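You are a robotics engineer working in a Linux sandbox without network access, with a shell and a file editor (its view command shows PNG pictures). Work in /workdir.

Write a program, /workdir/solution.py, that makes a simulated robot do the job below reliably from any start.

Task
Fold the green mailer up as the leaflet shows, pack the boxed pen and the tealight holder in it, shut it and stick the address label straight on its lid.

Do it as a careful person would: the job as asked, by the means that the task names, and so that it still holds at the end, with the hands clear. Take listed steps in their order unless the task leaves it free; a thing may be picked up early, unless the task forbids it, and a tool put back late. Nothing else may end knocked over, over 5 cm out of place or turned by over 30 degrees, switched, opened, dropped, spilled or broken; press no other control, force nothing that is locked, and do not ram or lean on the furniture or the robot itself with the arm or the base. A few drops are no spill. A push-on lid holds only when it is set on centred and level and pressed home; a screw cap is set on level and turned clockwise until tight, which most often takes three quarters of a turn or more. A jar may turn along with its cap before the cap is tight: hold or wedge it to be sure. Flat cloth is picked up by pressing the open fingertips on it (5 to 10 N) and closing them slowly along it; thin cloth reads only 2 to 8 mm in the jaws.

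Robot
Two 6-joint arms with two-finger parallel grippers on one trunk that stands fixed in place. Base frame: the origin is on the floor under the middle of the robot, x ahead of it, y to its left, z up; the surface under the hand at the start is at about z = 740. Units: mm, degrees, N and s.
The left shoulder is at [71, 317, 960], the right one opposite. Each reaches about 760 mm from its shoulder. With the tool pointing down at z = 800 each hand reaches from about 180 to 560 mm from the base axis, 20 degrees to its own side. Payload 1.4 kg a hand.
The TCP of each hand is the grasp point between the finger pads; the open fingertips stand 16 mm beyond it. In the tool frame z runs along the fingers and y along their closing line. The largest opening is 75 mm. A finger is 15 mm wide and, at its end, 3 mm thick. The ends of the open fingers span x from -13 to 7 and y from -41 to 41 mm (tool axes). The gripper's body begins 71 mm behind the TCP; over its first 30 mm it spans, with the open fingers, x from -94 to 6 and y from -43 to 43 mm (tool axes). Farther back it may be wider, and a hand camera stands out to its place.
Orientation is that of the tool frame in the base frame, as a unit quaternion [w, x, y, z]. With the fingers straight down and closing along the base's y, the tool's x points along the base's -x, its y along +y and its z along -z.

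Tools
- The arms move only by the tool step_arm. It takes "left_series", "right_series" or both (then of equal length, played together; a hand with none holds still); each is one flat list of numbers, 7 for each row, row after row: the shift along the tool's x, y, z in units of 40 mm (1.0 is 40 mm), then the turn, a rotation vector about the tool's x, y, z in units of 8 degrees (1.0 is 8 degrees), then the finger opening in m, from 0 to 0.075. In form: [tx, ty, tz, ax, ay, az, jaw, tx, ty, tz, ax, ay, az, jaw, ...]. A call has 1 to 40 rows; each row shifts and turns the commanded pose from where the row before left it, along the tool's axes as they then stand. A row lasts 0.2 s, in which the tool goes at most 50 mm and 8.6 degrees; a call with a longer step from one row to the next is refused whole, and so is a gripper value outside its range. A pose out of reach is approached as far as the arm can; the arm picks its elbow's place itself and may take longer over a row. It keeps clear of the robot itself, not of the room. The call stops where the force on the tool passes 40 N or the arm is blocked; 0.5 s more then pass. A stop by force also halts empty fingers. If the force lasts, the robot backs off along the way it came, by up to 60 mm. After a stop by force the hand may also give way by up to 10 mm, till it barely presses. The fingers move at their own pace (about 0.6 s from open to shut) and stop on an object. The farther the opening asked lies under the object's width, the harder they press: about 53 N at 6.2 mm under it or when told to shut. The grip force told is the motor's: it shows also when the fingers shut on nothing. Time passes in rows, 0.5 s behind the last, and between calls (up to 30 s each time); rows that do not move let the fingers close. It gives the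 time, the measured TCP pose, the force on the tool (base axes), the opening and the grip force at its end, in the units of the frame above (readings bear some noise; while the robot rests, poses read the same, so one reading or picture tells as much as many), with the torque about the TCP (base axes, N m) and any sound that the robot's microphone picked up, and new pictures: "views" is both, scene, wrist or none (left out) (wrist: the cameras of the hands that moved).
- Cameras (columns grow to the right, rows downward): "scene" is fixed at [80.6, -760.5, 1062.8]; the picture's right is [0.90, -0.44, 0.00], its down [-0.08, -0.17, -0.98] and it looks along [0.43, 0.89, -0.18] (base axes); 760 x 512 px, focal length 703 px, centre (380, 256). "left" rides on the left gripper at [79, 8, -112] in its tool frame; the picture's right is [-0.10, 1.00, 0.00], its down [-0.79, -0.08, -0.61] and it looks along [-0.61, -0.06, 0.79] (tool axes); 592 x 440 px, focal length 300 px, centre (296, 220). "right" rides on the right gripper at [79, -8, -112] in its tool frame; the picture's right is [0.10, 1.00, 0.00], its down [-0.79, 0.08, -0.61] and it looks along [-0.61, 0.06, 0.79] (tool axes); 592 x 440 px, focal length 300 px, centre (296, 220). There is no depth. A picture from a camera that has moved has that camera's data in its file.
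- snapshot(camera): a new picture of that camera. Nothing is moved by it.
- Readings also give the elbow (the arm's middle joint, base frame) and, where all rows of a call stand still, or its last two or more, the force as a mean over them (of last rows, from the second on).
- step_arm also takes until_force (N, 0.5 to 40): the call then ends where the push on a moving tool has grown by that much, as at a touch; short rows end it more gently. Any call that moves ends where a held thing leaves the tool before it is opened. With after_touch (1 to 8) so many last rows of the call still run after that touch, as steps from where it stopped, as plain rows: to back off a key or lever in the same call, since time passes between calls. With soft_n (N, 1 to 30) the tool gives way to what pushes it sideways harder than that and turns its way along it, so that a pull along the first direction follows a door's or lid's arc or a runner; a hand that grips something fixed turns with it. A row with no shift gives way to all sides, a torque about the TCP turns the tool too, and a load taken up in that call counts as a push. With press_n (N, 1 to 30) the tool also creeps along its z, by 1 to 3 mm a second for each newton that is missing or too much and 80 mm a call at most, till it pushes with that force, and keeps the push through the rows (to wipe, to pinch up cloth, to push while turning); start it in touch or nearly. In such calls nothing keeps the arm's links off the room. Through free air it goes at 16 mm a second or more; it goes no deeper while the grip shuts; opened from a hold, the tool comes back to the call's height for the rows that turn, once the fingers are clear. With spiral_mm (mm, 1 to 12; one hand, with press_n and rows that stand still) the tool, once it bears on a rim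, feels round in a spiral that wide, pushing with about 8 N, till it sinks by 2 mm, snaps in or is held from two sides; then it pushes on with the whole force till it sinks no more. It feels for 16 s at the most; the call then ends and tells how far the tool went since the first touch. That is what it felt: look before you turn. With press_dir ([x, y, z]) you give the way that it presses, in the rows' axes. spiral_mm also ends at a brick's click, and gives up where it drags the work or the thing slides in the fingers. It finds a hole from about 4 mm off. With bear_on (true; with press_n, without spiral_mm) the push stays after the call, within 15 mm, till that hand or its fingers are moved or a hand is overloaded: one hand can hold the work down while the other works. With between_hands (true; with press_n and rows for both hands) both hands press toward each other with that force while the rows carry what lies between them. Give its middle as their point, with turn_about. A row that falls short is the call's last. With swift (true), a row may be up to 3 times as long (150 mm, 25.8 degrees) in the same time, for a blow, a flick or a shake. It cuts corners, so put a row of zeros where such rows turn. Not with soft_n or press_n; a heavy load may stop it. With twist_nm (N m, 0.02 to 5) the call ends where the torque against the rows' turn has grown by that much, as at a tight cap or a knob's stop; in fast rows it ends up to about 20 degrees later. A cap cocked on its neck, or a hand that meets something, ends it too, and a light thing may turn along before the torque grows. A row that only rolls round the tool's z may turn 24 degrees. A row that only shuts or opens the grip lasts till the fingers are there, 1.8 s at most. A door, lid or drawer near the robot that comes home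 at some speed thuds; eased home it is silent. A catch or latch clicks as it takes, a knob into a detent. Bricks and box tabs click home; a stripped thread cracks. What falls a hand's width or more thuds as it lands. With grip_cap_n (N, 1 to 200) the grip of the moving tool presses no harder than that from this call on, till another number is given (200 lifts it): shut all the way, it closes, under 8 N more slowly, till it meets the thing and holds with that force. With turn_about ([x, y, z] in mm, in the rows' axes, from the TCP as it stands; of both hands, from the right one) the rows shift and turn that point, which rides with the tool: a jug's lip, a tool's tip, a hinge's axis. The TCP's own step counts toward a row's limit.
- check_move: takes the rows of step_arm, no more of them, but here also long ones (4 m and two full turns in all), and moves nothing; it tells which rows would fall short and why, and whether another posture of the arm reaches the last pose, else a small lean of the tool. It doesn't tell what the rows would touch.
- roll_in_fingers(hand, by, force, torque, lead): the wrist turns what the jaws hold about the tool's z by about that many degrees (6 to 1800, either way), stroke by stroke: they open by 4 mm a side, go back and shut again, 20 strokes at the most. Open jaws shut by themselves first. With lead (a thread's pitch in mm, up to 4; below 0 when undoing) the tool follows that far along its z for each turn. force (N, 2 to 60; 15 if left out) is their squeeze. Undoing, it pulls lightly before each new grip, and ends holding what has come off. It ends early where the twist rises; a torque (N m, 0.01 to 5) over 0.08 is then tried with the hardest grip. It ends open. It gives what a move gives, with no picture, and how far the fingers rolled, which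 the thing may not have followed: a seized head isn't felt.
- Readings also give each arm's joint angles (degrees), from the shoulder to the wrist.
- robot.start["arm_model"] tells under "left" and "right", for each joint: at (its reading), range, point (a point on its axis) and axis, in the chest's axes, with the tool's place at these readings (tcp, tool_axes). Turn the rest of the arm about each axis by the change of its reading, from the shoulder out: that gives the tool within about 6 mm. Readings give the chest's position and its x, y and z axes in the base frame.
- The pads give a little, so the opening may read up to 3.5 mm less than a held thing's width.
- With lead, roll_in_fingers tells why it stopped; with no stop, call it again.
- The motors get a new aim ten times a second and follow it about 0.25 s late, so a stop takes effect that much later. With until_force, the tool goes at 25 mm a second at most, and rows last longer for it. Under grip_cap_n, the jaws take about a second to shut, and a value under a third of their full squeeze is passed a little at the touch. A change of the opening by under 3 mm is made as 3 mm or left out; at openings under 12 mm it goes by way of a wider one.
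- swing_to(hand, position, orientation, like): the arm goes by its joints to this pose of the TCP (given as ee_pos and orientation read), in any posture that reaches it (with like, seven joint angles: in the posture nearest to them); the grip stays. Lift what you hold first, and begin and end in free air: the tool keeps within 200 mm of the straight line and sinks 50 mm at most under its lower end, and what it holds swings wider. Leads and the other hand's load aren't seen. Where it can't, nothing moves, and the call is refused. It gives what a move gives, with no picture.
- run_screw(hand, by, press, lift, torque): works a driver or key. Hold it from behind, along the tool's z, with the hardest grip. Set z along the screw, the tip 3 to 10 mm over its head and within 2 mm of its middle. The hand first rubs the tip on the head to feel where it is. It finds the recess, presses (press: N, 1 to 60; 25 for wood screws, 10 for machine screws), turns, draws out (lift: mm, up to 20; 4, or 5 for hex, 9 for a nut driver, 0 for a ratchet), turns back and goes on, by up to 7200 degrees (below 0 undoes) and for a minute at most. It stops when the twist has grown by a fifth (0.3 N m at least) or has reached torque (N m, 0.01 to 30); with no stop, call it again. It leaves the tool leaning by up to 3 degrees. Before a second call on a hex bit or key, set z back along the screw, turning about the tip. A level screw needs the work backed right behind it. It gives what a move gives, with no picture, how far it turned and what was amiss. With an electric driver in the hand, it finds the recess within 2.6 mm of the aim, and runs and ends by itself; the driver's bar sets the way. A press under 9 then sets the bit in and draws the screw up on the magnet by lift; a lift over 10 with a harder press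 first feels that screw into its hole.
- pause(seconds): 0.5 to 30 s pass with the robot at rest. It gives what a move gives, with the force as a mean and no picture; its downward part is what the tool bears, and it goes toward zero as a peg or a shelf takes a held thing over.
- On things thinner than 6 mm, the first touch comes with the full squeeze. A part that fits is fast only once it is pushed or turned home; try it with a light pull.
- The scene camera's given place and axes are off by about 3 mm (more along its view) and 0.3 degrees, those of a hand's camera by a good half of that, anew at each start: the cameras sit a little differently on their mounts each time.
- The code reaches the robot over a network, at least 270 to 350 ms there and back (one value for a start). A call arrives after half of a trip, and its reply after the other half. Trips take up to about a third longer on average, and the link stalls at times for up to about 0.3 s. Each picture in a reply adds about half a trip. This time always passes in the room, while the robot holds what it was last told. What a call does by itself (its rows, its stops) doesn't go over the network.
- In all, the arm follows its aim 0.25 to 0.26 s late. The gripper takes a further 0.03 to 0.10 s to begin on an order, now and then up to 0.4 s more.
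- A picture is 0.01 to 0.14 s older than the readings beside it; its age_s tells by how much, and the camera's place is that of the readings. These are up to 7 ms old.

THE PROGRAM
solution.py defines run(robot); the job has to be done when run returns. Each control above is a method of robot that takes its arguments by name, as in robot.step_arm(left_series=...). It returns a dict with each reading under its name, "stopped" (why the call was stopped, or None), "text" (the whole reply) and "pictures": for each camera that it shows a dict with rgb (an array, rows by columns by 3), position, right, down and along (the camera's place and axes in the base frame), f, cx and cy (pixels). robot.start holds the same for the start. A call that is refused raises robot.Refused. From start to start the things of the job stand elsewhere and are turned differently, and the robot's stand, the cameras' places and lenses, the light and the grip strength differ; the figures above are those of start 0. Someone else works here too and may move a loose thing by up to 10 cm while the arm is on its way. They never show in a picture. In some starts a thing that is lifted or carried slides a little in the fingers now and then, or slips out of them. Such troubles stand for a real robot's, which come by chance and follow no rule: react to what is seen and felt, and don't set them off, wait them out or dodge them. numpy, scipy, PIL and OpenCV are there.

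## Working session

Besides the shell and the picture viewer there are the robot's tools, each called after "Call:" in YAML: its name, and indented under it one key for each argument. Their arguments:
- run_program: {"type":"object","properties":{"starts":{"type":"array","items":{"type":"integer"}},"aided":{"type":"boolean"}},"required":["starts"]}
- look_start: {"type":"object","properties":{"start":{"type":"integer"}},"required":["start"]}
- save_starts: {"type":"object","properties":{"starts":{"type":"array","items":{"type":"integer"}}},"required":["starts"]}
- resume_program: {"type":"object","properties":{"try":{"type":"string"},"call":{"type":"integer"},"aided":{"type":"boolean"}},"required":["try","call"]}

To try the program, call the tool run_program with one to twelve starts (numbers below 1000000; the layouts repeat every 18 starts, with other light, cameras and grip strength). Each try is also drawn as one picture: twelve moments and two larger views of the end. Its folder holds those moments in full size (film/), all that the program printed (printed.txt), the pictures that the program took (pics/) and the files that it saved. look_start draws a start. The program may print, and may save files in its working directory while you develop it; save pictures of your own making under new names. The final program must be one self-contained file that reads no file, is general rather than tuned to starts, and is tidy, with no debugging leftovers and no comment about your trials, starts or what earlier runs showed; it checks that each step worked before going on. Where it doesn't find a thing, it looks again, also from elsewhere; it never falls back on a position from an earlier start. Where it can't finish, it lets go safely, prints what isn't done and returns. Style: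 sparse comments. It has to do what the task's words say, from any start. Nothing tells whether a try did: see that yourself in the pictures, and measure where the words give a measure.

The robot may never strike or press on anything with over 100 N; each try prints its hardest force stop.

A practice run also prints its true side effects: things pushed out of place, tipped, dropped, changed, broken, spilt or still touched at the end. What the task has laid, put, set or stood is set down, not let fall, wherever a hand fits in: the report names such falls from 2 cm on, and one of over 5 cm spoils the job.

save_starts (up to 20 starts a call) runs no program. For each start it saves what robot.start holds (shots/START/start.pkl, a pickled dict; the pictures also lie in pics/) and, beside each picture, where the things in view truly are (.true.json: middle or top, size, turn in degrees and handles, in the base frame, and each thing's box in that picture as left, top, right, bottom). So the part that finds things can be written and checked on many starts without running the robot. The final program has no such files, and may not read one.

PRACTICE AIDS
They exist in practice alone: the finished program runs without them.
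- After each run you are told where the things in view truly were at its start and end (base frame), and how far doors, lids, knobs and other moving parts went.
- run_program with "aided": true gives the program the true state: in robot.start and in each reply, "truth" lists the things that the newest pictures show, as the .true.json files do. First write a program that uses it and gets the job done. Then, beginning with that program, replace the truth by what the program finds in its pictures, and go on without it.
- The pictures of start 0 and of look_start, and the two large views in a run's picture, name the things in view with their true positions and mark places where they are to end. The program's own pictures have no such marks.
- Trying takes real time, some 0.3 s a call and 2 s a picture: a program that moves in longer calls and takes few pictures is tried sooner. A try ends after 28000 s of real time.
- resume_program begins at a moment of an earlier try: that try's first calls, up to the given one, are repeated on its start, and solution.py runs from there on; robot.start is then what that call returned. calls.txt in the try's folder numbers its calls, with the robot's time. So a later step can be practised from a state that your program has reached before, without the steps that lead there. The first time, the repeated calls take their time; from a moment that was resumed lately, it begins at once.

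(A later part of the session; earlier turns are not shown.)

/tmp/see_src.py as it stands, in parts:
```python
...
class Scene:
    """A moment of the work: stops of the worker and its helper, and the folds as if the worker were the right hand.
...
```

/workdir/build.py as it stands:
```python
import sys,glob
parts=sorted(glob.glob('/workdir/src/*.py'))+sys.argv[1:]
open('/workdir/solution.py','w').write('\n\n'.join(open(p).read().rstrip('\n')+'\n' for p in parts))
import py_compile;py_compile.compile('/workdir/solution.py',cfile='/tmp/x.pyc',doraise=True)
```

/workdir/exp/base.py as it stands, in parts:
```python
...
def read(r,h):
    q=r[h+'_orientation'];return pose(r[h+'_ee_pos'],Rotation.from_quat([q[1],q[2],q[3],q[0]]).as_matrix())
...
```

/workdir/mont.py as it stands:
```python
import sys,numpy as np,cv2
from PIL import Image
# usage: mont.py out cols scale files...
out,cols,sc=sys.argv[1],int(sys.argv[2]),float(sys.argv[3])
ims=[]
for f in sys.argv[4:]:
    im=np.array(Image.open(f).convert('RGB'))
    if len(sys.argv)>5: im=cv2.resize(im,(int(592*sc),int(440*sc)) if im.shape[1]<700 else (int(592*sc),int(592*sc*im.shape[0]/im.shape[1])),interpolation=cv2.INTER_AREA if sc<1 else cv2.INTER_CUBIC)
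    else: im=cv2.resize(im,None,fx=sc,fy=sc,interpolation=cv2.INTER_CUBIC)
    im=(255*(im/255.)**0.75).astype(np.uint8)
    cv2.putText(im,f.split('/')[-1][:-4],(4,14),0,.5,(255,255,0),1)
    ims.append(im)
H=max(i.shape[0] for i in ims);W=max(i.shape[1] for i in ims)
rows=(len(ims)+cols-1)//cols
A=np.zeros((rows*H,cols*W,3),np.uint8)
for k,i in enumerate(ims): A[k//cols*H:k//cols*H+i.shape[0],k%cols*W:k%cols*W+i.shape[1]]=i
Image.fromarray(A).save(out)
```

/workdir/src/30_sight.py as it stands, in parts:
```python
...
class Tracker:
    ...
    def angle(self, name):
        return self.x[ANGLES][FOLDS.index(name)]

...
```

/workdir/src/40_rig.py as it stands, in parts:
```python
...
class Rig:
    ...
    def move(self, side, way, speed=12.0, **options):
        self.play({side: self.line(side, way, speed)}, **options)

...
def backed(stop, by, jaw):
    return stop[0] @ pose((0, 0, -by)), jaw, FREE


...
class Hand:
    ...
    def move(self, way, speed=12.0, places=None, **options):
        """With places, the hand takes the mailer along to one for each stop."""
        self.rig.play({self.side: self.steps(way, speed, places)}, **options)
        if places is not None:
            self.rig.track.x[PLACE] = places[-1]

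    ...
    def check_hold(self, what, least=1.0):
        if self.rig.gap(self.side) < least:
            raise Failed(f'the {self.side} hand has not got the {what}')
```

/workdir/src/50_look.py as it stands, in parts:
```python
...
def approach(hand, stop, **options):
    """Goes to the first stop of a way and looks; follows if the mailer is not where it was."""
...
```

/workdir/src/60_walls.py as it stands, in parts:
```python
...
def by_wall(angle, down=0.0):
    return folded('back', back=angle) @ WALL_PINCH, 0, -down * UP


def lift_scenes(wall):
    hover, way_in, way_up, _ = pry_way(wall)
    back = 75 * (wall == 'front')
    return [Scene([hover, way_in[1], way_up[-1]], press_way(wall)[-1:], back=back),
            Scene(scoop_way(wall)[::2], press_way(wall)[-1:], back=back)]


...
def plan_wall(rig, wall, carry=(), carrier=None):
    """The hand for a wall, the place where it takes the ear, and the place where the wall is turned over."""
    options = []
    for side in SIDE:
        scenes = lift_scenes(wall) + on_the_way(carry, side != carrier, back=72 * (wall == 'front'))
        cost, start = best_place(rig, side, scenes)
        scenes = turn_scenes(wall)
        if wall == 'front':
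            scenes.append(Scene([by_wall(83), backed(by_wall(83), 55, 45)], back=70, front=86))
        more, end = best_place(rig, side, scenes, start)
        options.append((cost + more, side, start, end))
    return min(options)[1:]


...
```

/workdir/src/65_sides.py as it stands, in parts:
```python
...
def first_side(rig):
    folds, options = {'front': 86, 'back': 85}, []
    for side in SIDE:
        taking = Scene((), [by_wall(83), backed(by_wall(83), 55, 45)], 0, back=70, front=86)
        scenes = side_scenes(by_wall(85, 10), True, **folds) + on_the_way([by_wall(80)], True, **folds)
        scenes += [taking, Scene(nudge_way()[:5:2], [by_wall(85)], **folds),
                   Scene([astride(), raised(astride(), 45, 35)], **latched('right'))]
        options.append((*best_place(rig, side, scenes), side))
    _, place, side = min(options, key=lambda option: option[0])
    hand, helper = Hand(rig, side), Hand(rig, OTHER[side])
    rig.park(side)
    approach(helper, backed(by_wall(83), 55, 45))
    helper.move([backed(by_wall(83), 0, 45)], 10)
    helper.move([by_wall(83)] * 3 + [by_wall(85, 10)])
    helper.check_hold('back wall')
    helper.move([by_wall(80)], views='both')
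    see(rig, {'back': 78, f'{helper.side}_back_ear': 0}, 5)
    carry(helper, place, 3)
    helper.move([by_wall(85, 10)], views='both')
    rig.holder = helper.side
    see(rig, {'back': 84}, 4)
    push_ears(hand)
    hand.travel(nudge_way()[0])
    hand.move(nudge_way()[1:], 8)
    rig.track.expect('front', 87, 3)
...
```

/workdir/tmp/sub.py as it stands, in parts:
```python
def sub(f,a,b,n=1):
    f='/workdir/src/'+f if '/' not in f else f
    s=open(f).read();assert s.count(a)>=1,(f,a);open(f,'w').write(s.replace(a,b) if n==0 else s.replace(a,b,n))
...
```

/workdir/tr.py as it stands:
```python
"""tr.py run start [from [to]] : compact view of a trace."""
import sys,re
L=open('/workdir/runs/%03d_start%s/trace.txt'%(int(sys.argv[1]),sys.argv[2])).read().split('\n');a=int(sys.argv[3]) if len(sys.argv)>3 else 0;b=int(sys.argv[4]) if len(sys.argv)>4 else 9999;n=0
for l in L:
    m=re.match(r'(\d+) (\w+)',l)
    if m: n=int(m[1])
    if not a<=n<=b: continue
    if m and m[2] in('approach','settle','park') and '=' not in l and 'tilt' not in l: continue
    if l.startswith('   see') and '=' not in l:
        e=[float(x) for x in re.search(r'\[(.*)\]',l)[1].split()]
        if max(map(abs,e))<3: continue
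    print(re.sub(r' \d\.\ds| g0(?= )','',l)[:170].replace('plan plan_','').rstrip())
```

```bash
cd /workdir && ls runs/077_start0 runs/077_start0/film; python3 tr.py 76 13 91
```

```text
runs/077_start0:
calls.txt
film
film.png
pics
printed.txt
sees.pkl
solution.py
state1.pkl
state2.pkl
state3.pkl
trace.txt

runs/077_start0/film:
00_0s.png
01_29s.png
02_62s.png
03_87s.png
04_117s.png
05_137s.png
06_172s.png
07_208s.png
08_231s.png
09_249s.png
10_287s.png
11_327s.png
94 first_side:1568 R e 0,-1,-1 F 1,1,2 g46 dM -1,-1,0
95 first_side:1569 R e -1,-2,1 F 2,6,4 g2 dM -2,2,-1 tilt 2 Ro=2 Rbe=0 back=83
96 first_side:1571 R e -2,1,3 F -2,-7,3 g2 dM 2,1,-1 tilt 1 back=79
   see first_side:1572 err [ 2.1 10.8  0.1]
   CHEAT place
97 carry:1399 R e -1,2,2 F 1,-1,3 g2 dM -53,-15,-9
98 first_side:1574 R e -1,1,1 F 1,4,6 g2 dM 1,0,-1 tilt 1 back=84
99 approach:1222 L e 0,3,0 F 0,-3,0 dM 0,0,-1 tilt 1 Lt=1 Lo=0
100 push_ears:1521 L e 0,-1,-2 F 0,-1,1 dM 0,-1,-1 tilt 1
101 push_ears:1522 L e 5,9,11 F -2,-4,2 dM 0,0,-1 tilt 2 Lbe=141
102 push_ears:1523 L e -1,0,0 F 1,-1,-2 dM 0,0,-1 tilt 1 Lbe=72
103 approach:1222 L e 0,-1,1 F -1,3,-2 dM 0,0,0 tilt 1
104 push_ears:1521 L e 0,-2,0 F -1,0,2 dM 0,1,0 tilt 1
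105 push_ears:1522 L e 11,-17,-3 F 0,4,-2 dM -2,1,1 tilt 1 front=78 Lo=-1 Lfe=149
106 push_ears:1523 L e -1,-1,0 F 0,0,-2 dM -2,1,1 tilt 1 Lfe=77
   see push_ears:1524 err [ 1.5 -1.  -0.1] front=88/78
107 approach:1222 L e 0,-1,0 F 1,-1,1 g8 dM -1,1,0 tilt 1
   see approach:1223 err [ 0.3 -1.8  0. ] Lfe=68/77
108 roll_side:1532 R e 0,1,3 F 1,3,0 g2 dM -1,2,0 tilt 6 Rt=3 back=79
109 roll_side:1533 L e -9,-1,-3 F -4,1,-1 g8 dM 0,1,-1 tilt 6
110 roll_side:1534 R e 2,-1,1 F 3,0,6 g2 dM -1,0,-1 tilt 2 Rt=1 Li=4 Lt=4 Lo=6 back=80
   see roll_side:1536 err [0.8 3.  0.7] Lt=0/4 back=85/80
111 roll_side:1538 L e -1,2,1 F -1,0,-1 g20 dM -1,-2,-1 tilt 2 Li=10 Lt=11 Lo=24
112 roll_side:1538 L e 0,1,2 F -2,0,-1 g40 dM -1,-2,-1 tilt 2 Lbe=81 Li=8 Lt=9 Lo=57 Lfe=79
113 roll_side:1538 L e 2,-4,-1 F -3,-2,2 g60 dM -1,-2,-1 tilt 2 Lbe=92 Li=13 Lt=25 Lo=90 Lfe=92
114 roll_side:1540 R e 3,1,0 F 5,2,9 g2 dM -1,-2,-1 tilt 1 Lbe=90 Lt=27 Rbe=1 back=88
115 roll_side:1538 L e 6,-5,-2 F -1,0,4 g56 dM -2,-2,0 tilt 1 Li=35 Lt=69 Lfe=97
116 roll_side:1538 L e 5,-2,0 F -6,-4,5 g37 dM -2,-2,0 Li=82 Lt=61 Lfe=93
117 latch:1547 L e 6,-1,11 F 1,0,1 g14 dM 1,-1,-1 front=80 Li=116 Lt=59 Lfe=90
  ! 118 stopped in row 4 (left hand): the held thing left the tool;
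119 latch:1550 L e 6,-12,-15 F 1,0,10 g12 dM 1,-2,-1 Li=119
120 latch:1550 L e 5,-16,-18 F 0,-1,24 g12 dM 1,-2,-1 Lt=60
121 latch:1550 L e 3,-16,-18 F 3,-1,22 g12 dM 1,-2,-1
122 latch:1550 L e 2,-16,-18 F 3,2,22 g12 dM 1,-2,-1
123 latch:1550 L e 0,-17,-19 F 1,0,23 g12 dM 1,-2,-1
124 latch:1551 L e 1,-4,-1 F -3,-4,0 g14 dM 2,0,-2 tilt 1 Ro=0 front=81 Li=117 Lt=57 Rbe=0 back=90
ERROR in fold the first side wall @124 Failed('the tabs of the left wall did not click home') first_side:1579 latch:1553
```

```bash
cd /workdir && rm -f /tmp/m.png; python3 mont.py /tmp/m.png 2 1 runs/077_start0/film/10_287s.png runs/077_start0/film/11_327s.png; python3 -c "
from PIL import Image; print(Image.open('/tmp/m.png').size)"; grep -n "by_wall\|def hold\|hold(" exp/e2.py | head -20
```

```text
(1184, 440)
100:def hold(rig,side):
257:       ('hold',lambda r:hold(r,'right')),('ears',lambda r:ears(r,'left')),('under',lambda r:under(r,'left')),('roll',lambda r:roll(r,'left')),('latch',lambda r:latch(r,'left')),('swap',swap),
```

View /tmp/m.png

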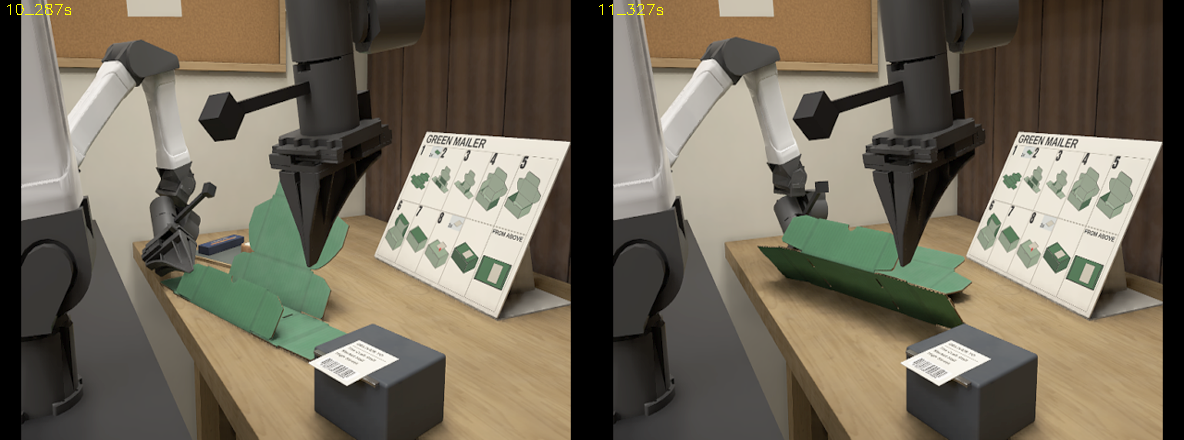

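```bash
cd /workdir
cat tmp/sub.py; cat > /tmp/ed.py <<'E'
exec(open('tmp/sub.py').read())
sub('65_sides',"""        taking = Scene((), [by_wall(83), backed(by_wall(83), 55, 45)], 0, back=70, front=86)
""","""        taking = Scene((), taking_wall(rig.track.angle('back')), 0, back=64, front=86)
""")
sub('65_sides',"""    approach(helper, backed(by_wall(83), 55, 45))
    helper.move([backed(by_wall(83), 0, 45)], 10)
    helper.move([by_wall(83)] * 3 + [by_wall(85, 10)])
    helper.check_hold('back wall')
    helper.move([by_wall(80)], views='both')
""","""    approach(helper, taking_wall(rig.track.angle('back'))[0])
    way = taking_wall(rig.track.angle('back'))
    helper.move(way[:2], 10)
    helper.move(way[2:] * 3)
    helper.check_hold('back wall')
    helper.move([by_wall(85, 10), by_wall(80)], 8, views='both')
""")
sub('60_walls',"""def lift_scenes(wall):""","""def taking_wall(angle):
    return [backed(by_wall(angle), 55, 45), backed(by_wall(angle), 0, 45), by_wall(angle)]


def lift_scenes(wall):""")
sub('60_walls',"""Scene([by_wall(83), backed(by_wall(83), 55, 45)], back=70, front=86)""","""Scene(taking_wall(64), back=64, front=86)""")
E
python3 /tmp/ed.py && python3 build.py exp/dev.py
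```

```text
def sub(f,a,b,n=1):
    f='/workdir/src/'+f if '/' not in f else f
    s=open(f).read();assert s.count(a)>=1,(f,a);open(f,'w').write(s.replace(a,b) if n==0 else s.replace(a,b,n))
def redo(f,start,end,new):
    f='/workdir/src/'+f if '/' not in f else f
    s=open(f).read();i=s.index(start);j=s.index(end,i+1) if end else len(s);open(f,'w').write(s[:i]+new+s[j:])Traceback (most recent call last):
  File "/tmp/ed.py", line 2, in <module>
    sub('65_sides',"""        taking = Scene((), [by_wall(83), backed(by_wall(83), 55, 45)], 0, back=70, front=86)
    ~~~^^^^^^^^^^^^^^^^^^^^^^^^^^^^^^^^^^^^^^^^^^^^^^^^^^^^^^^^^^^^^^^^^^^^^^^^^^^^^^^^^^^^^^^^^^^^^^^^^^^^^^^^^^^
    ""","""        taking = Scene((), taking_wall(rig.track.angle('back')), 0, back=64, front=86)
    ^^^^^^^^^^^^^^^^^^^^^^^^^^^^^^^^^^^^^^^^^^^^^^^^^^^^^^^^^^^^^^^^^^^^^^^^^^^^^^^^^^^^^^^^^^^^^
    """)
    ^^^^
  File "<string>", line 3, in sub
FileNotFoundError: [Errno 2] No such file or directory: '/workdir/src/65_sides'
```

```bash
cd /workdir && cat > tmp/sub.py <<'E'
import glob as _g
def _f(f): return f if '/' in f else _g.glob('/workdir/src/'+f+'*')[0]
def sub(f,a,b,n=1):
    f=_f(f);s=open(f).read();assert s.count(a)>=1,(f,a);open(f,'w').write(s.replace(a,b) if n==0 else s.replace(a,b,n))
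def redo(f,start,end,new):
    f=_f(f);s=open(f).read();i=s.index(start);j=s.index(end,i+1) if end else len(s);open(f,'w').write(s[:i]+new+s[j:])
E
python3 /tmp/ed.py && python3 build.py exp/dev.py
```

```text
(no output)
```

Call:
resume_program:
  try: "077_start3"
  call: 86
  aided: true

```text
start 3: the program ran to its end; ended at 379 s after 35 calls; force stops 0; side effects: ml box back is still touched; ml box right back ear is still touched; ml box left side is still touched; ml box left inner is still touched; picture: runs/079_start3/film.png
truly, at the start (base frame, mm): green mailer middle [384.0, -3.0, 741.0], turned -75.0 degrees; boxed pen middle [456.0, 402.0, 758.0], turned -58.0 degrees; green mailer inside top [387.0, -2.0, 743.0], turned -75.0 degrees; tealight holder middle [388.0, 339.0, 759.0], turned -60.0 degrees; address label middle [360.0, -433.0, 815.0], turned -111.0 degrees; green mailer right front ear middle [326.0, -144.0, 741.0], turned to -0.0 degrees (shut 90.0, open 0.0); green mailer front wall middle [294.0, -27.0, 741.0], turned to 0.0 degrees (shut 90.0, open 0.0); green mailer right outer wall middle [418.0, -131.0, 741.0], turned to -0.0 degrees (shut 90.0, open 0.0); green mailer left inner wall middle [330.0, 198.0, 741.0], turned to 0.0 degrees (shut 90.0, open 0.0); green mailer left wall top middle [339.0, 162.0, 741.0], turned to 0.0 degrees (shut 90.0, open 0.0); green mailer right wall top middle [428.0, -168.0, 741.0], turned to 0.0 degrees (shut 90.0, open 0.0); green mailer left outer wall middle [349.0, 126.0, 741.0], turned to -0.0 degrees (shut 90.0, open 0.0); green mailer right inner wall middle [437.0, -204.0, 741.0], turned to 0.0 degrees (shut 90.0, open 0.0); green mailer left back ear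 middle [441.0, 138.0, 741.0], turned to 0.0 degrees (shut 90.0, open 0.0); green mailer left front ear middle [263.0, 91.0, 741.0], turned to -0.0 degrees (shut 90.0, open 0.0); green mailer right back ear middle [504.0, -96.0, 741.0], turned to 0.0 degrees (shut 90.0, open 0.0)
truly, at the end (base frame, mm): green mailer middle [417.0, -58.0, 743.0], turned -99.0 degrees; boxed pen middle [456.0, 402.0, 758.0], turned -58.0 degrees; green mailer inside top [421.0, -59.0, 745.0], turned -99.0 degrees; tealight holder middle [388.0, 339.0, 759.0], turned -60.0 degrees; address label middle [360.0, -433.0, 815.0], turned -111.0 degrees; green mailer left front ear middle [396.0, 41.0, 780.0], turned to 89.5 degrees (shut 90.0, open 0.0); green mailer left outer wall middle [433.0, 38.0, 779.0], turned to 89.8 degrees (shut 90.0, open 0.0); green mailer left inner wall middle [432.0, 30.0, 782.0], turned to 108.6 degrees (shut 90.0, open 0.0); green mailer right back ear middle [455.0, -188.0, 775.0], turned to -0.1 degrees (shut 90.0, open 0.0); green mailer left wall top middle [433.0, 35.0, 814.0], turned to 66.7 degrees (shut 90.0, open 0.0); green mailer right lid wing middle [457.0, -180.0, 869.0], turned to 0.0 degrees (shut 90.0, open 0.0); green mailer right outer wall middle [395.0, -190.0, 743.0], turned to 0.4 degrees (shut 90.0, open 0.0); green mailer back wall middle [475.0, -68.0, 778.0], turned to 90.2 degrees (shut 90.0, open 0.0); green mailer front wall middle [355.0, -48.0, 777.0], turned to 83.0 degrees (shut 90.0, open 0.0); green mailer right wall top middle [389.0, -227.0, 743.0], turned to 1.1 degrees (shut 90.0, open 0.0); green mailer lid middle [475.0, -69.0, 869.0], turned to -0.2 degrees (shut 90.0, open 0.0)
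truly, parts that move: green mailer right front ear turns from 90 (shut) to 0 (open) degrees: -0 at the start, -29.1 to 40.9 on the way, -7.4 at the end; green mailer front wall turns from 90 (shut) to 0 (open) degrees: 0 at the start, 0 to 149.7 on the way, 83 at the end; green mailer right outer wall turns from 90 (shut) to 0 (open) degrees: -0 at the start, -0 to 2.2 on the way, 0.4 at the end; green mailer left inner wall turns from 90 (shut) to 0 (open) degrees: 0 at the start, -0.5 to 111.6 on the way, 108.6 at the end; green mailer left wall top turns from 90 (shut) to 0 (open) degrees: 0 at the start, -0.7 to 72.4 on the way, 66.7 at the end; green mailer right wall top turns from 90 (shut) to 0 (open) degrees: 0 at the start, 0 to 2.2 on the way, 1.1 at the end; green mailer left outer wall turns from 90 (shut) to 0 (open) degrees: -0 at the start, -1.8 to 90.4 on the way, 89.8 at the end; green mailer right inner wall turns from 90 (shut) to 0 (open) degrees: 0 at the start, -0.1 to 0.9 on the way, 0.9 at the end
ERROR in fold the first side wall @121 Failed('the tabs of the left wall did not click home') first_side:1647 latch:1616
calls
```

```bash
cd /workdir; python3 tr.py 79 3 86; sed -n 95,215p exp/e2.py
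```

```text
89 first_side:1633 R e 4,3,3 F 4,2,3 g45 dM -2,0,1
90 first_side:1634 R e -1,0,2 F 0,-1,0 g2 dM -3,0,1
91 first_side:1636 R e -1,0,2 F 0,-7,3 g2 dM -2,1,0 tilt 1 back=78
92 carry:1452 R e -2,0,1 F -1,-4,4 g2 dM -5,-41,0
93 first_side:1639 R e -1,0,0 F 1,2,8 g2 dM 0,2,0 tilt 2 Ro=1 back=84
94 approach:1271 L e -1,0,1 F -1,7,0 dM -1,1,1 tilt 2
95 push_ears:1584 L e 0,-1,-1 F 1,-1,2 dM -1,1,1 tilt 2
96 push_ears:1585 L e 7,7,11 F -2,-1,1 dM -2,2,1 tilt 2 Lbe=142 Rbe=0
97 push_ears:1586 L e 0,-1,-1 F 0,0,-2 dM -1,2,1 tilt 2 Lbe=73
98 approach:1271 L e 1,0,0 F -1,2,-1 dM -1,1,1 tilt 2
99 push_ears:1584 L e 0,-1,0 F 0,1,0 dM -1,2,1 tilt 2
100 push_ears:1585 L e 10,-17,-4 F 0,0,2 dM -2,1,1 tilt 2 front=76 Lo=-1 Lfe=152
101 push_ears:1586 L e -1,-1,0 F 1,-1,-4 dM -2,1,1 tilt 2 Lfe=78
102 first_side:1643 L e 2,-2,-1 F -1,0,3 dM -1,1,0 tilt 2
103 first_side:1644 L e 1,0,0 F 1,1,-2 dM 1,3,-1 tilt 2 front=86
104 approach:1271 L e 0,-1,0 F 1,-1,0 g8 dM 1,2,-1 tilt 2
105 roll_side:1595 R e 0,1,1 F -2,-3,2 g2 dM 0,1,-1 tilt 5 Rt=2 back=80
106 roll_side:1596 L e -10,2,-2 F -3,-3,1 g8 dM 1,-3,-1 tilt 5
107 roll_side:1597 R e 3,1,0 F 1,-2,11 g2 dM 1,-3,-1 tilt 2 Li=3 Lt=3 Lo=4 back=81
   see roll_side:1599 err [ 0.9 -1.4 -0.5] Lt=-1/3
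108 roll_side:1601 L e -6,1,0 F -3,-1,-1 g20 dM 1,2,-1 tilt 1 Li=15 Lt=21 Lo=16
109 roll_side:1601 L e 2,1,3 F -3,6,-1 g40 dM 0,1,0 tilt 1 Li=12 Lt=23 Lo=52 Lbe=80 Lfe=81
110 roll_side:1601 L e 3,-2,-2 F -3,-2,2 g60 dM 0,1,0 tilt 1 Li=14 Lt=31 Lo=90 Lbe=90 Lfe=90
111 roll_side:1603 R e -1,0,0 F 1,3,7 g2 dM 0,1,0 tilt 2 Lt=33 back=89
112 roll_side:1601 L e 3,-3,-4 F -1,6,4 g54 dM -1,1,0 tilt 1 front=81 Li=41 Lt=64
113 roll_side:1601 L e 3,-2,-1 F -2,-2,4 g39 dM -1,1,0 Li=73 Lt=68
  ! 114 stopped in row 9 (left hand): the held thing left the tool;
115 latch:1610 L e 3,0,8 F -5,-7,3 g12 dM 1,1,-1 Li=111
116 latch:1613 L e 3,-2,-13 F 1,1,11 g12 dM 0,1,-1 Li=108 Lt=72
117 latch:1613 L e 1,-5,-16 F 0,-1,24 g12 dM 0,1,-1
118 latch:1613 L e 0,-5,-16 F 1,0,23 g11 dM 0,1,-1
119 latch:1613 L e -2,-5,-16 F 1,0,23 g11 dM 0,1,-1
120 latch:1613 L e -4,-5,-17 F 1,1,23 g11 dM 0,1,-1
121 latch:1614 L e 1,-2,-5 F 4,7,-4 g14 dM 0,2,0 Lt=66
ERROR in fold the first side wall @121 Failed('the tabs of the left wall did not click home') first_side:1647 latch:1616

    w=Hand(rig,side);T=put(w,folded(panel,**folds)@G)
    w.travel(T@pose((0,0,-away)),jaw=jaw);step(w,[T],'in',speed=10);step(w,[T,T],'shut',jaw=0)
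GH=grip(86,100,41,1)
def held(rig,side,a,lift=0,tilt=0,place=None):
    return put(Hand(rig,side,None if place is None else mailer_frame(place)),pose((0,0,lift),ry(tilt))@folded('back',back=a)@GH)
def hold(rig,side):
    cheat(rig);rig.rest=rig.track.angle('back');take(rig,side,'back',GH,jaw=45,back=max(rig.rest,83))
    step(Hand(rig,side),[held(rig,side,85)],'upright',push=(0,0,-10));rig.holder=side;cheat(rig)
def hem_ear(rig,side,r=42):
    w=Hand(rig,side);e0=rig.track.angle(side+' front ear');a=rig.track.angle('front')
    def at(e,gap=3,a=90):
        F=folded('right front ear',front=a,right_front_ear=e);p=apply(F,(EAR_U+r,-HALF_V-30,1.3-gap-1.3))
        jaw=np.clip(p[1]+HALF_V+3+(8 if e<120 else 0),8 if e<170 else 0,75)
        return w.finger(0,-jaw/2-1.5).at(p,-180,35,0),jaw,F[:3,2]*3.7*min(max(e-e0,0),.4*e+9)/r*vec(1,e<110,1)*.7
    w.travel(shifted(at(e0,16,a)[0],UP*50+w.force((25,0,0))),jaw=8);step(w,[at(e0,16,a)[0]],'behind',speed=12)
    for E in ((e0,15,30,45),(60,75,90),(105,120),(135,150),(165,172,172)):
        P,J,F=zip(*[at(e) for e in E]);step(w,P,'e=%d'%E[-1],jaw=J,push=F)
    snap(rig,'scene')
    P,J,F=zip(*[at(e) for e in (160,140,120,100)]);step(w,list(P)+[shifted(at(90,10)[0],UP*50+w.force((35,0,0)))],'off',jaw=list(J)+[J[-1]],push=(0,0,0),speed=16);cheat(rig)
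def push_ear(rig,side,wall,top=125,r=42):
    s=1 if wall=='back' else -1;w=Hand(rig,side);e0=rig.track.angle('%s %s ear'%(side,wall));a=rig.track.angle(wall);ear='right_%s_ear'%wall
    def at(e,r=r,gap=5):
        F=folded(ear.replace('_',' '),**{wall:a,ear:e});out,back=ramp(e,[(0,38,0),(90,40,-10 if s>0 else -5),(125,40,-12 if s>0 else -5)])
        return w.at(apply(F,(EAR_U+r,s*(HALF_V+35),-gap)),-170,out,back),F[:3,2]*3.7*min(max(e-e0,0),.4*e+9+max(-e0,0)*.4)/r
    w.travel(shifted(at(e0,r,16)[0],UP*45+w.force((25,0,0))),jaw=0);step(w,[at(e0,r,16)[0]],'behind',speed=12)
    for E in ((e0,15,30,45,60,75,90),(105,top)): step(w,[at(e)[0] for e in E],'e=%d'%E[-1],push=[at(e)[1] for e in E])
    E=(100,75,55);step(w,[at(e)[0] for e in E]+[shifted(at(50,r,12)[0],UP*45+w.force((35,0,0)))],'off',push=(0,0,0),speed=16);cheat(rig)
def ears(rig,side):
    push_ear(rig,side,"back",135);push_ear(rig,side,"front",130)
ROLL=[(0,0,0,50,8,0,0),(1,15,8,48,12,-.3,1),(2,30,15,45,20,-1,1),(3,45,18,42,30,-1.5,.5),(4,60,22,38,40,-2,0),(5,75,32,33,52,-2.3,-.7),(6,86,52,28,60,-3.3,-2.5),(7,90,78,22,0,-4,-4),(8,90,100,18,0,-4,-5.5),
      (9,90,120,13,0,-3,-5.5),(10,90,140,8,0,-2,-4.5),(11,90,160,3,0,-1,-3),(12,90,180,0,0,0,0)]
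def roll_pose(w,k,r=48,dz=0,du=0):
    phi,psi,lean,jaw,fu,fz=ramp(k,ROLL);d=lambda a:vec(cosd(a),0,sind(a))
    p=vec(HALF_U+du,-15,1.3+dz)+69.1*d(phi)+6.6*d(phi+psi/2)+r*d(phi+psi)-2.8*d(phi+psi+90)
    if k>=7: jaw=(99.6-1.5-p[0])/cosd(lean)
    return w.finger(0,jaw/2+1.5).at(p,-90,lean,-18),jaw if k<12 else 0,vec(fu,0,fz)
def held2(rig,side,lift=0,tilt=0):
    M=rig.track.M;return M@pose((0,0,lift),ry(tilt*OUT[side]))@inv(M)@rig.gripped
def under(rig,side,first=True):
    o=OTHER[side];h=Hand(rig,o);w=Hand(rig,side);rest=rig.rest
    w.travel(roll_pose(w,0,dz=25,du=50)[0],jaw=8)
    H=(lambda *a:held(rig,o,rest,*a)) if first else (lambda *a:held2(rig,o,*a))
    rig.holder=None;step(h,[H(),H(15,6)],'lifted',push=(0,0,0))
    step(w,[roll_pose(w,0,dz=18,du=45)[0],roll_pose(w,0,dz=18)[0]],'under',speed=10)
    step(h,[H(),held(rig,o,82) if first else H()],'down',push=[(0,0,0),(0,0,-12)]);rig.holder=o;cheat(rig)
def roll(rig,side,first=True):
    o=OTHER[side];w=Hand(rig,side)
    for K in ((1,2),(3,4),(5,6),(7,8),(9,10)):
        P,J,F=zip(*[roll_pose(w,k) for k in K]);step(w,P,'k=%d'%K[-1],jaw=J,push=F)
        if K[-1]==6 and first: rig.holder=None;step(Hand(rig,o),[held(rig,o,90)],'upright');rig.holder=o
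def latch(rig,side):
    w=Hand(rig,side);rig.holder=None
    def rep(): pass #print('    ',[rig.robot.ang[side+n] for n in(' outer',' top',' inner')],rig.reply[side+'_grasp_force'],'z %.0f'%(apply(rig.tool(side),w.tip)[2]-DESK),'lean',rotvec(rig.tool(side)[:3,:3]@rig.aim(side)[:3,:3].T))
    def at(gap,lean,deep=52): return w.at(vec(99.6,-10,70)+deep*vec(sind(lean),0,-cosd(lean))-gap/2*vec(cosd(lean),0,sind(lean)),-90,-lean,-18)
    step(w,[at(34,3,46),at(24,7),at(15,7),at(15,7),at(15,7)],'closing',jaw=[34,24,15,12,12],push=[(0,0,0),(0,0,2),(0,0,3),(0,0,3),(0,0,3)],speed=5);rep()
    for lean,F in ((7,18),(7,29),(5,29),(3,29),(1,29)):
        if 'click' in rig.reply['text']: break
        step(w,[at(12,lean)]*2,'lean %d'%lean,push=(0,0,-F));rep()
    P=at(9,0);step(w,[P,P,P],'ease',jaw=[12,0,0],push=(0,0,-8));rig.gripped=rig.tool(side)
def swap(rig):
    T=rig.aim('right');rig.move('right',[T,T,T@pose((0,0,-60))],jaw=[15,35,35],push=(0,0,0));rig.holder='left';cheat(rig)
def let_go(rig):
    rig.holder=None
    for side in SIDE:
        T=rig.tool(side);rig.move(side,[T,T,T@pose((0,0,-85))],jaw=[15,30,30],push=(0,0,0));rig.park(side)
    cheat(rig)
def thing(rig,name):
    t=rig.robot.things[name];return mailer_frame(vec(*t['centre'][:2],t['yaw'])+rig.gauge)
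def where(rig,name):
    t=rig.robot.things[name];P=apply(inv(mailer_frame(true_place(rig)-rig.gauge)),t['centre']);print('   ',name,P,wrap(t['yaw']-rig.robot.things['green mailer']['yaw']),t.get('tilt'))
def jaws(rig,jaw,*sides,rows=3,**k):
    rig.play({s:[(rig.arms[s].joints,jaw,rig.arms[s].push*(jaw==0))]*rows for s in sides},**k)
def fetch(rig,M,camera,out,back,jaw):
    w=Hand(rig,'left',M);at=lambda z:w.at((0,0,z),camera,out,back)
    w.travel(at(75),jaw=jaw);w.move([at(34)]);rig.settle('left');step(w,[at(13)],'down',speed=6)
    jaws(rig,0,'left',rows=6,grip_cap_n=20);step(w,[at(125)],'up',speed=20)
def pen(rig):
    fetch(rig,thing(rig,'boxed pen'),0,20,0,68);cheat(rig)
    w=Hand(rig,'left');at=lambda v,z,b=-13:w.at((0,v+2,z+2),0,20,b)
    w.travel(at(12,105),pace=.6);w.move([at(12,30)]);rig.settle('left');where(rig,'boxed pen');step(w,[at(12,8),at(12,7)],'set',push=[(0,0,0),(0,0,-3)],speed=5)
    jaws(rig,50,'left',grip_cap_n=200);tell(w,'open');where(rig,'boxed pen')
    step(w,[at(10,40)],'up');jaws(rig,0,'left');step(w,[at(-24,40,-8),at(-24,10,-8)],'before');
    step(w,[at(11,10,-15),at(11,10,-15),at(5,10,-15),at(0,110)],'pushed',speed=8,views='both');where(rig,'boxed pen');cheat(rig)
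def tealight(rig):
    M=thing(rig,'tealight holder');M[:3,:3]=rz(-60)
    fetch(rig,M,-90,0,-22,75);cheat(rig)
    w=Hand(rig,'left');at=lambda z:w.at((0,-18,z),-90,0,-22)
    w.travel(at(105),pace=.6);w.move([at(35)]);rig.settle('left');where(rig,'tealight holder');step(w,[at(8),at(7)],'set',push=[(0,0,0),(0,0,-3)],speed=5)
    jaws(rig,68,'left',grip_cap_n=200);step(w,[at(110)],'open',views='both');where(rig,'tealight holder');where(rig,'boxed pen');cheat(rig)
def take_wall(rig,side):
    w=Hand(rig,side);at=lambda z:w.at((95,-32,z),-90,0,-27)
    w.travel(at(100),jaw=35);step(w,[at(45)],'wall');step(w,[at(45)]*3,'shut',jaw=0,push=[(0,0,0),(0,0,0),(0,0,-10)]);rig.holder=side
GT=grip(52,279,58,-1)
def carry(rig,side,goal):
    rig.holder=None;M=rig.track.M;T=rig.tool(side);N=mailer_frame(goal)@inv(M)@T
    rig.move(side,[T,shifted(T,UP*6),shifted(N,UP*6),N,N],push=[(0,0,0)]*4+[(0,0,-10)]);cheat(rig);say(rig,'carried');print(rig.track.place)
def nearer(rig):
    take_wall(rig,'left');cheat(rig);carry(rig,'left',(388,0,-90));jaws(rig,30,'left');rig.move('left',[rig.aim('left')@pose((0,0,-60))])
def crease_tuck(rig):
    b=rig.track.angle('back');take(rig,'right','tuck',GT,jaw=40,back=b,lid=rig.track.angle('lid'));w=Hand(rig,'right');h=Hand(rig,'left');rig.holder=None
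    F=lambda t,L:folded('tuck',back=b,lid=L,tuck=t)
    def go(T,L,P,D):
        both(rig,lambda s:w.steps([put(w,F(t,l)@GT) for t,l in zip(T,L)],push=P) if s=='right' else h.steps([rig.aim('left')]*2,push=(0,-P[-1][1]*.5,-D)));tell(w,'t,L=%d,%d'%(T[-1],L[-1]))
    go((25,50,70),(3,0,0),[(0,t/25,0) for t in (25,50,70)],14)
    go((85,95),(-8,-16),[(0,4,-2),(0,5.5,-3)],15)
    go((104,112),(-22,-28),[(0,6,-4),(0,7,-5)],16);snap(rig,'scene')
    go((90,60),(-15,-5),[(0,3,0),(0,0,0)],12)
    jaws(rig,30,*SIDE)
    rig.play({s:rig.line(s,[rig.aim(s)@pose((0,0,-60))]) for s in SIDE});say(rig,'off');cheat(rig)
def hem_pose(rig,side,L=None,M=None):
    w=Hand(rig,side,M);F=folded('lid',back=rig.track.angle('back'),lid=rig.track.angle('lid') if L is None else L);up=side=='left'
    return w,lambda u,d,jaw:w.finger(0,jaw/2*(-1 if up else 1)).put(apply(F,(u,201,d-1)),F[:3,:3]@rx(-90)@ry(58)@rz(180*up)@rx(180))
def hem(rig,side):
    cheat(rig);w,at=hem_pose(rig,side)
    w.travel(shifted(at(132,-18,0),w.force((40,0,25))),jaw=0);step(w,[at(132,-14,0)],'behind')
    def go(tag,*W): step(w,[at(*x[:3]) for x in W],tag,jaw=[x[2] for x in W],push=[(-x[3],-x[4],0) for x in W],speed=8)
    go('w=60',(131,0,0,0,1),(125,24,26,.7,2.2),(110,41,47,1.5,1.8))
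    go('w=135',(88,45,53,2.5,.5),(65,40,48,3,0),(50,32,40,2.5,-1))
    go('shut',(48,22,28,0,0),(48,8,9,0,0),(48,7,0,0,0),(48,7,0,0,0));cheat(rig)
def need(rig,name,least):
    if rig.robot.ang[name]<least: raise Failed(name)
```

```bash
cd /workdir && for r in 045 046 047 048 049 050 051 052 053 054 055 056; do for d in runs/${r}_*; do echo "-- $d"; grep -E "k=[468]|k=10|closing|lean|ease|click|down" $d/printed.txt | cut -c1-150 | head -24; done; done 2>/dev/null | head -130
```

```text
-- runs/045_start3
   ! 114 heard: click, click
-- runs/046_start3
-- runs/047_start3
-- runs/048_start3
     90.0 70.1 109.9 20.1 z 23.97860239647946 lean [-0.3  0.4 -0.2]
     90.0 70.3 109.8 19.7 z 22.81325958506227 lean [-0.   0.5 -0.1]
     90.0 75.3 104.9 20.3 z 18.40296783503618 lean [ 0.2  0.9 -0.2]
   ! 103 heard: click, click
     90.0 80.1 100.2 22.2 z 13.183006964901324 lean [ 0.8  1.1 -0.1]
-- runs/049_start3
   ! 102 heard: click, click
103 ease err 1,-2,5 F 1,1,12 gap 8 dM 0,0,0 
118 down err -4,-4,0 F -4,-8,12 gap 8 dM -4,4,0 Ro=6 Rt=3 Ri=3
119 k=2 err 4,5,-4 F 2,6,-2 gap 20 dM 0,0,0 Ro=21 Rt=15 Ri=13 back=87
120 k=4 err -1,4,0 F 3,5,-1 gap 40 dM 0,-1,-1 Rfe=85 Ro=55 Rt=18 Ri=11
121 k=6 err 0,-1,-6 F 3,0,1 gap 60 dM 0,-1,-1 Rfe=90 Ro=90 Rt=30 Ri=15 Rbe=90
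122 k=8 err -1,-2,-8 F 0,4,2 gap 56 dM 0,-1,-1 Rt=91 Ri=12
123 k=10 err 0,0,-3 F -1,3,3 gap 40 dM 0,-1,-1 Rt=99 Ri=40
129 ease err -4,0,7 F 7,-5,17 gap 19 dM 0,-1,-1 Rt=83 Ri=82
-- runs/050_start3
124 closing err 0,0,8 F 2,-1,2 gap 17 dM 1,0,0 Rfe=90 front=87 Ro=90 Li=99 Lt=80 Rt=74 Lo=90 Ri=95 Lbe=89 Lfe=89 Rbe=90 back=87
130 ease err 3,1,7 F 3,-6,16 gap 8 dM 1,0,0 Ri=108
-- runs/051_start3
   ! 125 heard: click, click
125 closing err -1,5,7 F 2,-1,1 gap 11 dM 2,1,0 Rfe=90 front=87 Ro=90 Li=99 Lt=80 Rt=79 Lo=90 Ri=100 Lbe=89 Lfe=89 Rbe=90 back=86
     [90.4, 79.9, 100.4] 13.9 z 24 lean [ 0.1 -1.1 -0.1]
     [90.4, 79.9, 100.4] 12.8 z 22 lean [ 0.3 -0.6 -0.2]
127 lean 10 err -2,3,4 F 4,-3,16 gap 13 dM 2,1,0 
     [90.4, 80.1, 100.2] 10.8 z 21 lean [ 0.9 -0.5 -0.1]
-- runs/052_start3
100 closing err 2,-1,10 F -2,-3,2 gap 12 dM 2,0,-1 Rfe=-20 front=83 Li=109 Lt=70 Lo=90 Lbe=90 Lfe=90 back=90
     [90.3, 70.6, 109.4] 2.4 z 27 lean [-0.7  0.1 -0.3]
   ! 101 heard: click, click
101 lean 7 err 2,-4,-13 F -2,-1,12 gap 13 dM 2,0,-1 Li=100 Lt=80
     [90.4, 80.0, 100.3] 7.1 z 4 lean [-0.6  1.  -0.3]
102 ease err -1,-3,-13 F 3,2,1 gap 8 dM 2,0,-1 front=87
   ! 104 the left forearm leant on something, up to 4 N
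   ! 105 the left forearm leant on something, up to 4 N
105 behind err -7,8,81 F 5,-5,13 gap 2 dM 11,3,4 Rbe=-3 back=83 Rw=-2
   ! 106 the left forearm leant on something, up to 10 N
   ! 107 the left forearm leant on something, up to 9 N
   ! 108 the left forearm leant on something, up to 11 N
   ! 109 the left forearm leant on something, up to 10 N
   ! 110 the left forearm leant on something, up to 9 N
110 behind err 0,77,77 F 17,4,23 gap 7 dM -26,13,-12 tilt 2 back=85 Rw=23
   ! 111 the left forearm leant on something, up to 9 N
111 e=90 err 3,54,75 F 13,1,14 gap 6 dM -7,28,0 tilt 3 Lt=81 back=84 Rw=25
   ! 112 the left forearm leant on something, up to 6 N
   ! 113 the left forearm leant on something, up to 7 N
113 off err -10,35,33 F -7,7,-1 gap 5 dM -35,-6,-9 tilt 2 back=87 Rw=13
   ! 114 the left forearm leant on something, up to 4 N
117 down err -3,-4,-1 F -1,1,13 gap 8 dM 44,22,12 
119 k=4 err 0,5,16 F 1,0,-1 gap 40 dM 0,0,0 Rw=20
120 k=6 err -3,0,14 F 2,-3,0 gap 60 dM 0,0,0 
-- runs/053_start3
125 closing err -3,3,7 F 2,-2,1 gap 12 dM 3,2,0 Rfe=90 front=87 Ro=90 Li=99 Lt=80 Rt=69 Lo=90 Ri=110 Lbe=89 Lfe=89 Rbe=90 back=86
   ! 126 heard: click, click
126 lean 7 err -3,0,-9 F 0,1,12 gap 12 dM 3,1,0 Rt=81 Ri=98
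127 ease err 3,0,-15 F -2,3,0 gap 8 dM 2,0,0 
137 down err 0,3,5 F -1,-1,1 gap 68 dM 0,0,0 front=88 back=88
-- runs/054_start3
137 down err 1,3,3 F -4,6,-3 gap 68 dM 0,0,0 Rfe=89 front=88 Ro=89 Li=99 Lt=79 Rt=81 Lo=89 Ri=98 Lbe=89 Lfe=89 Rbe=89 back=88
   ! 142 the left forearm leant on something, up to 6 N
   ! 143 the left forearm leant on something, up to 9 N
   ! 144 the left forearm leant on something, up to 11 N
   ! 145 the left forearm leant on something, up to 15 N
153 down err 0,3,4 F -1,1,3 gap 75 dM 0,0,0 
169 t=70 err 4,4,-1 F -1,0,3 gap 2 dM 0,0,0 lid=5 tuck=68
175 off dM 0,0,-1 tuck=48
== crease_tuck done: call 176 t 425
-- runs/055_start3
-- runs/056_start3
137 down err 1,3,7 F 0,0,2 gap 68 dM 0,0,0 Rfe=89 front=88 Ro=89 Li=99 Lt=79 Rt=81 Lo=89 Ri=98 Lbe=89 Lfe=89 Rbe=89 back=88
156 down err -1,2,5 F 0,-4,2 gap 75 dM 0,0,0 
173 t,L=70,0 err 3,3,-1 F 0,-1,5 gap 2 dM 0,0,-1 tuck=68
== crease_tuck done: call 179 t 424
ERROR Failed('the left arm does not reach there') crease_wings:1227 travel:830 travel:795 way:786 route:749
```

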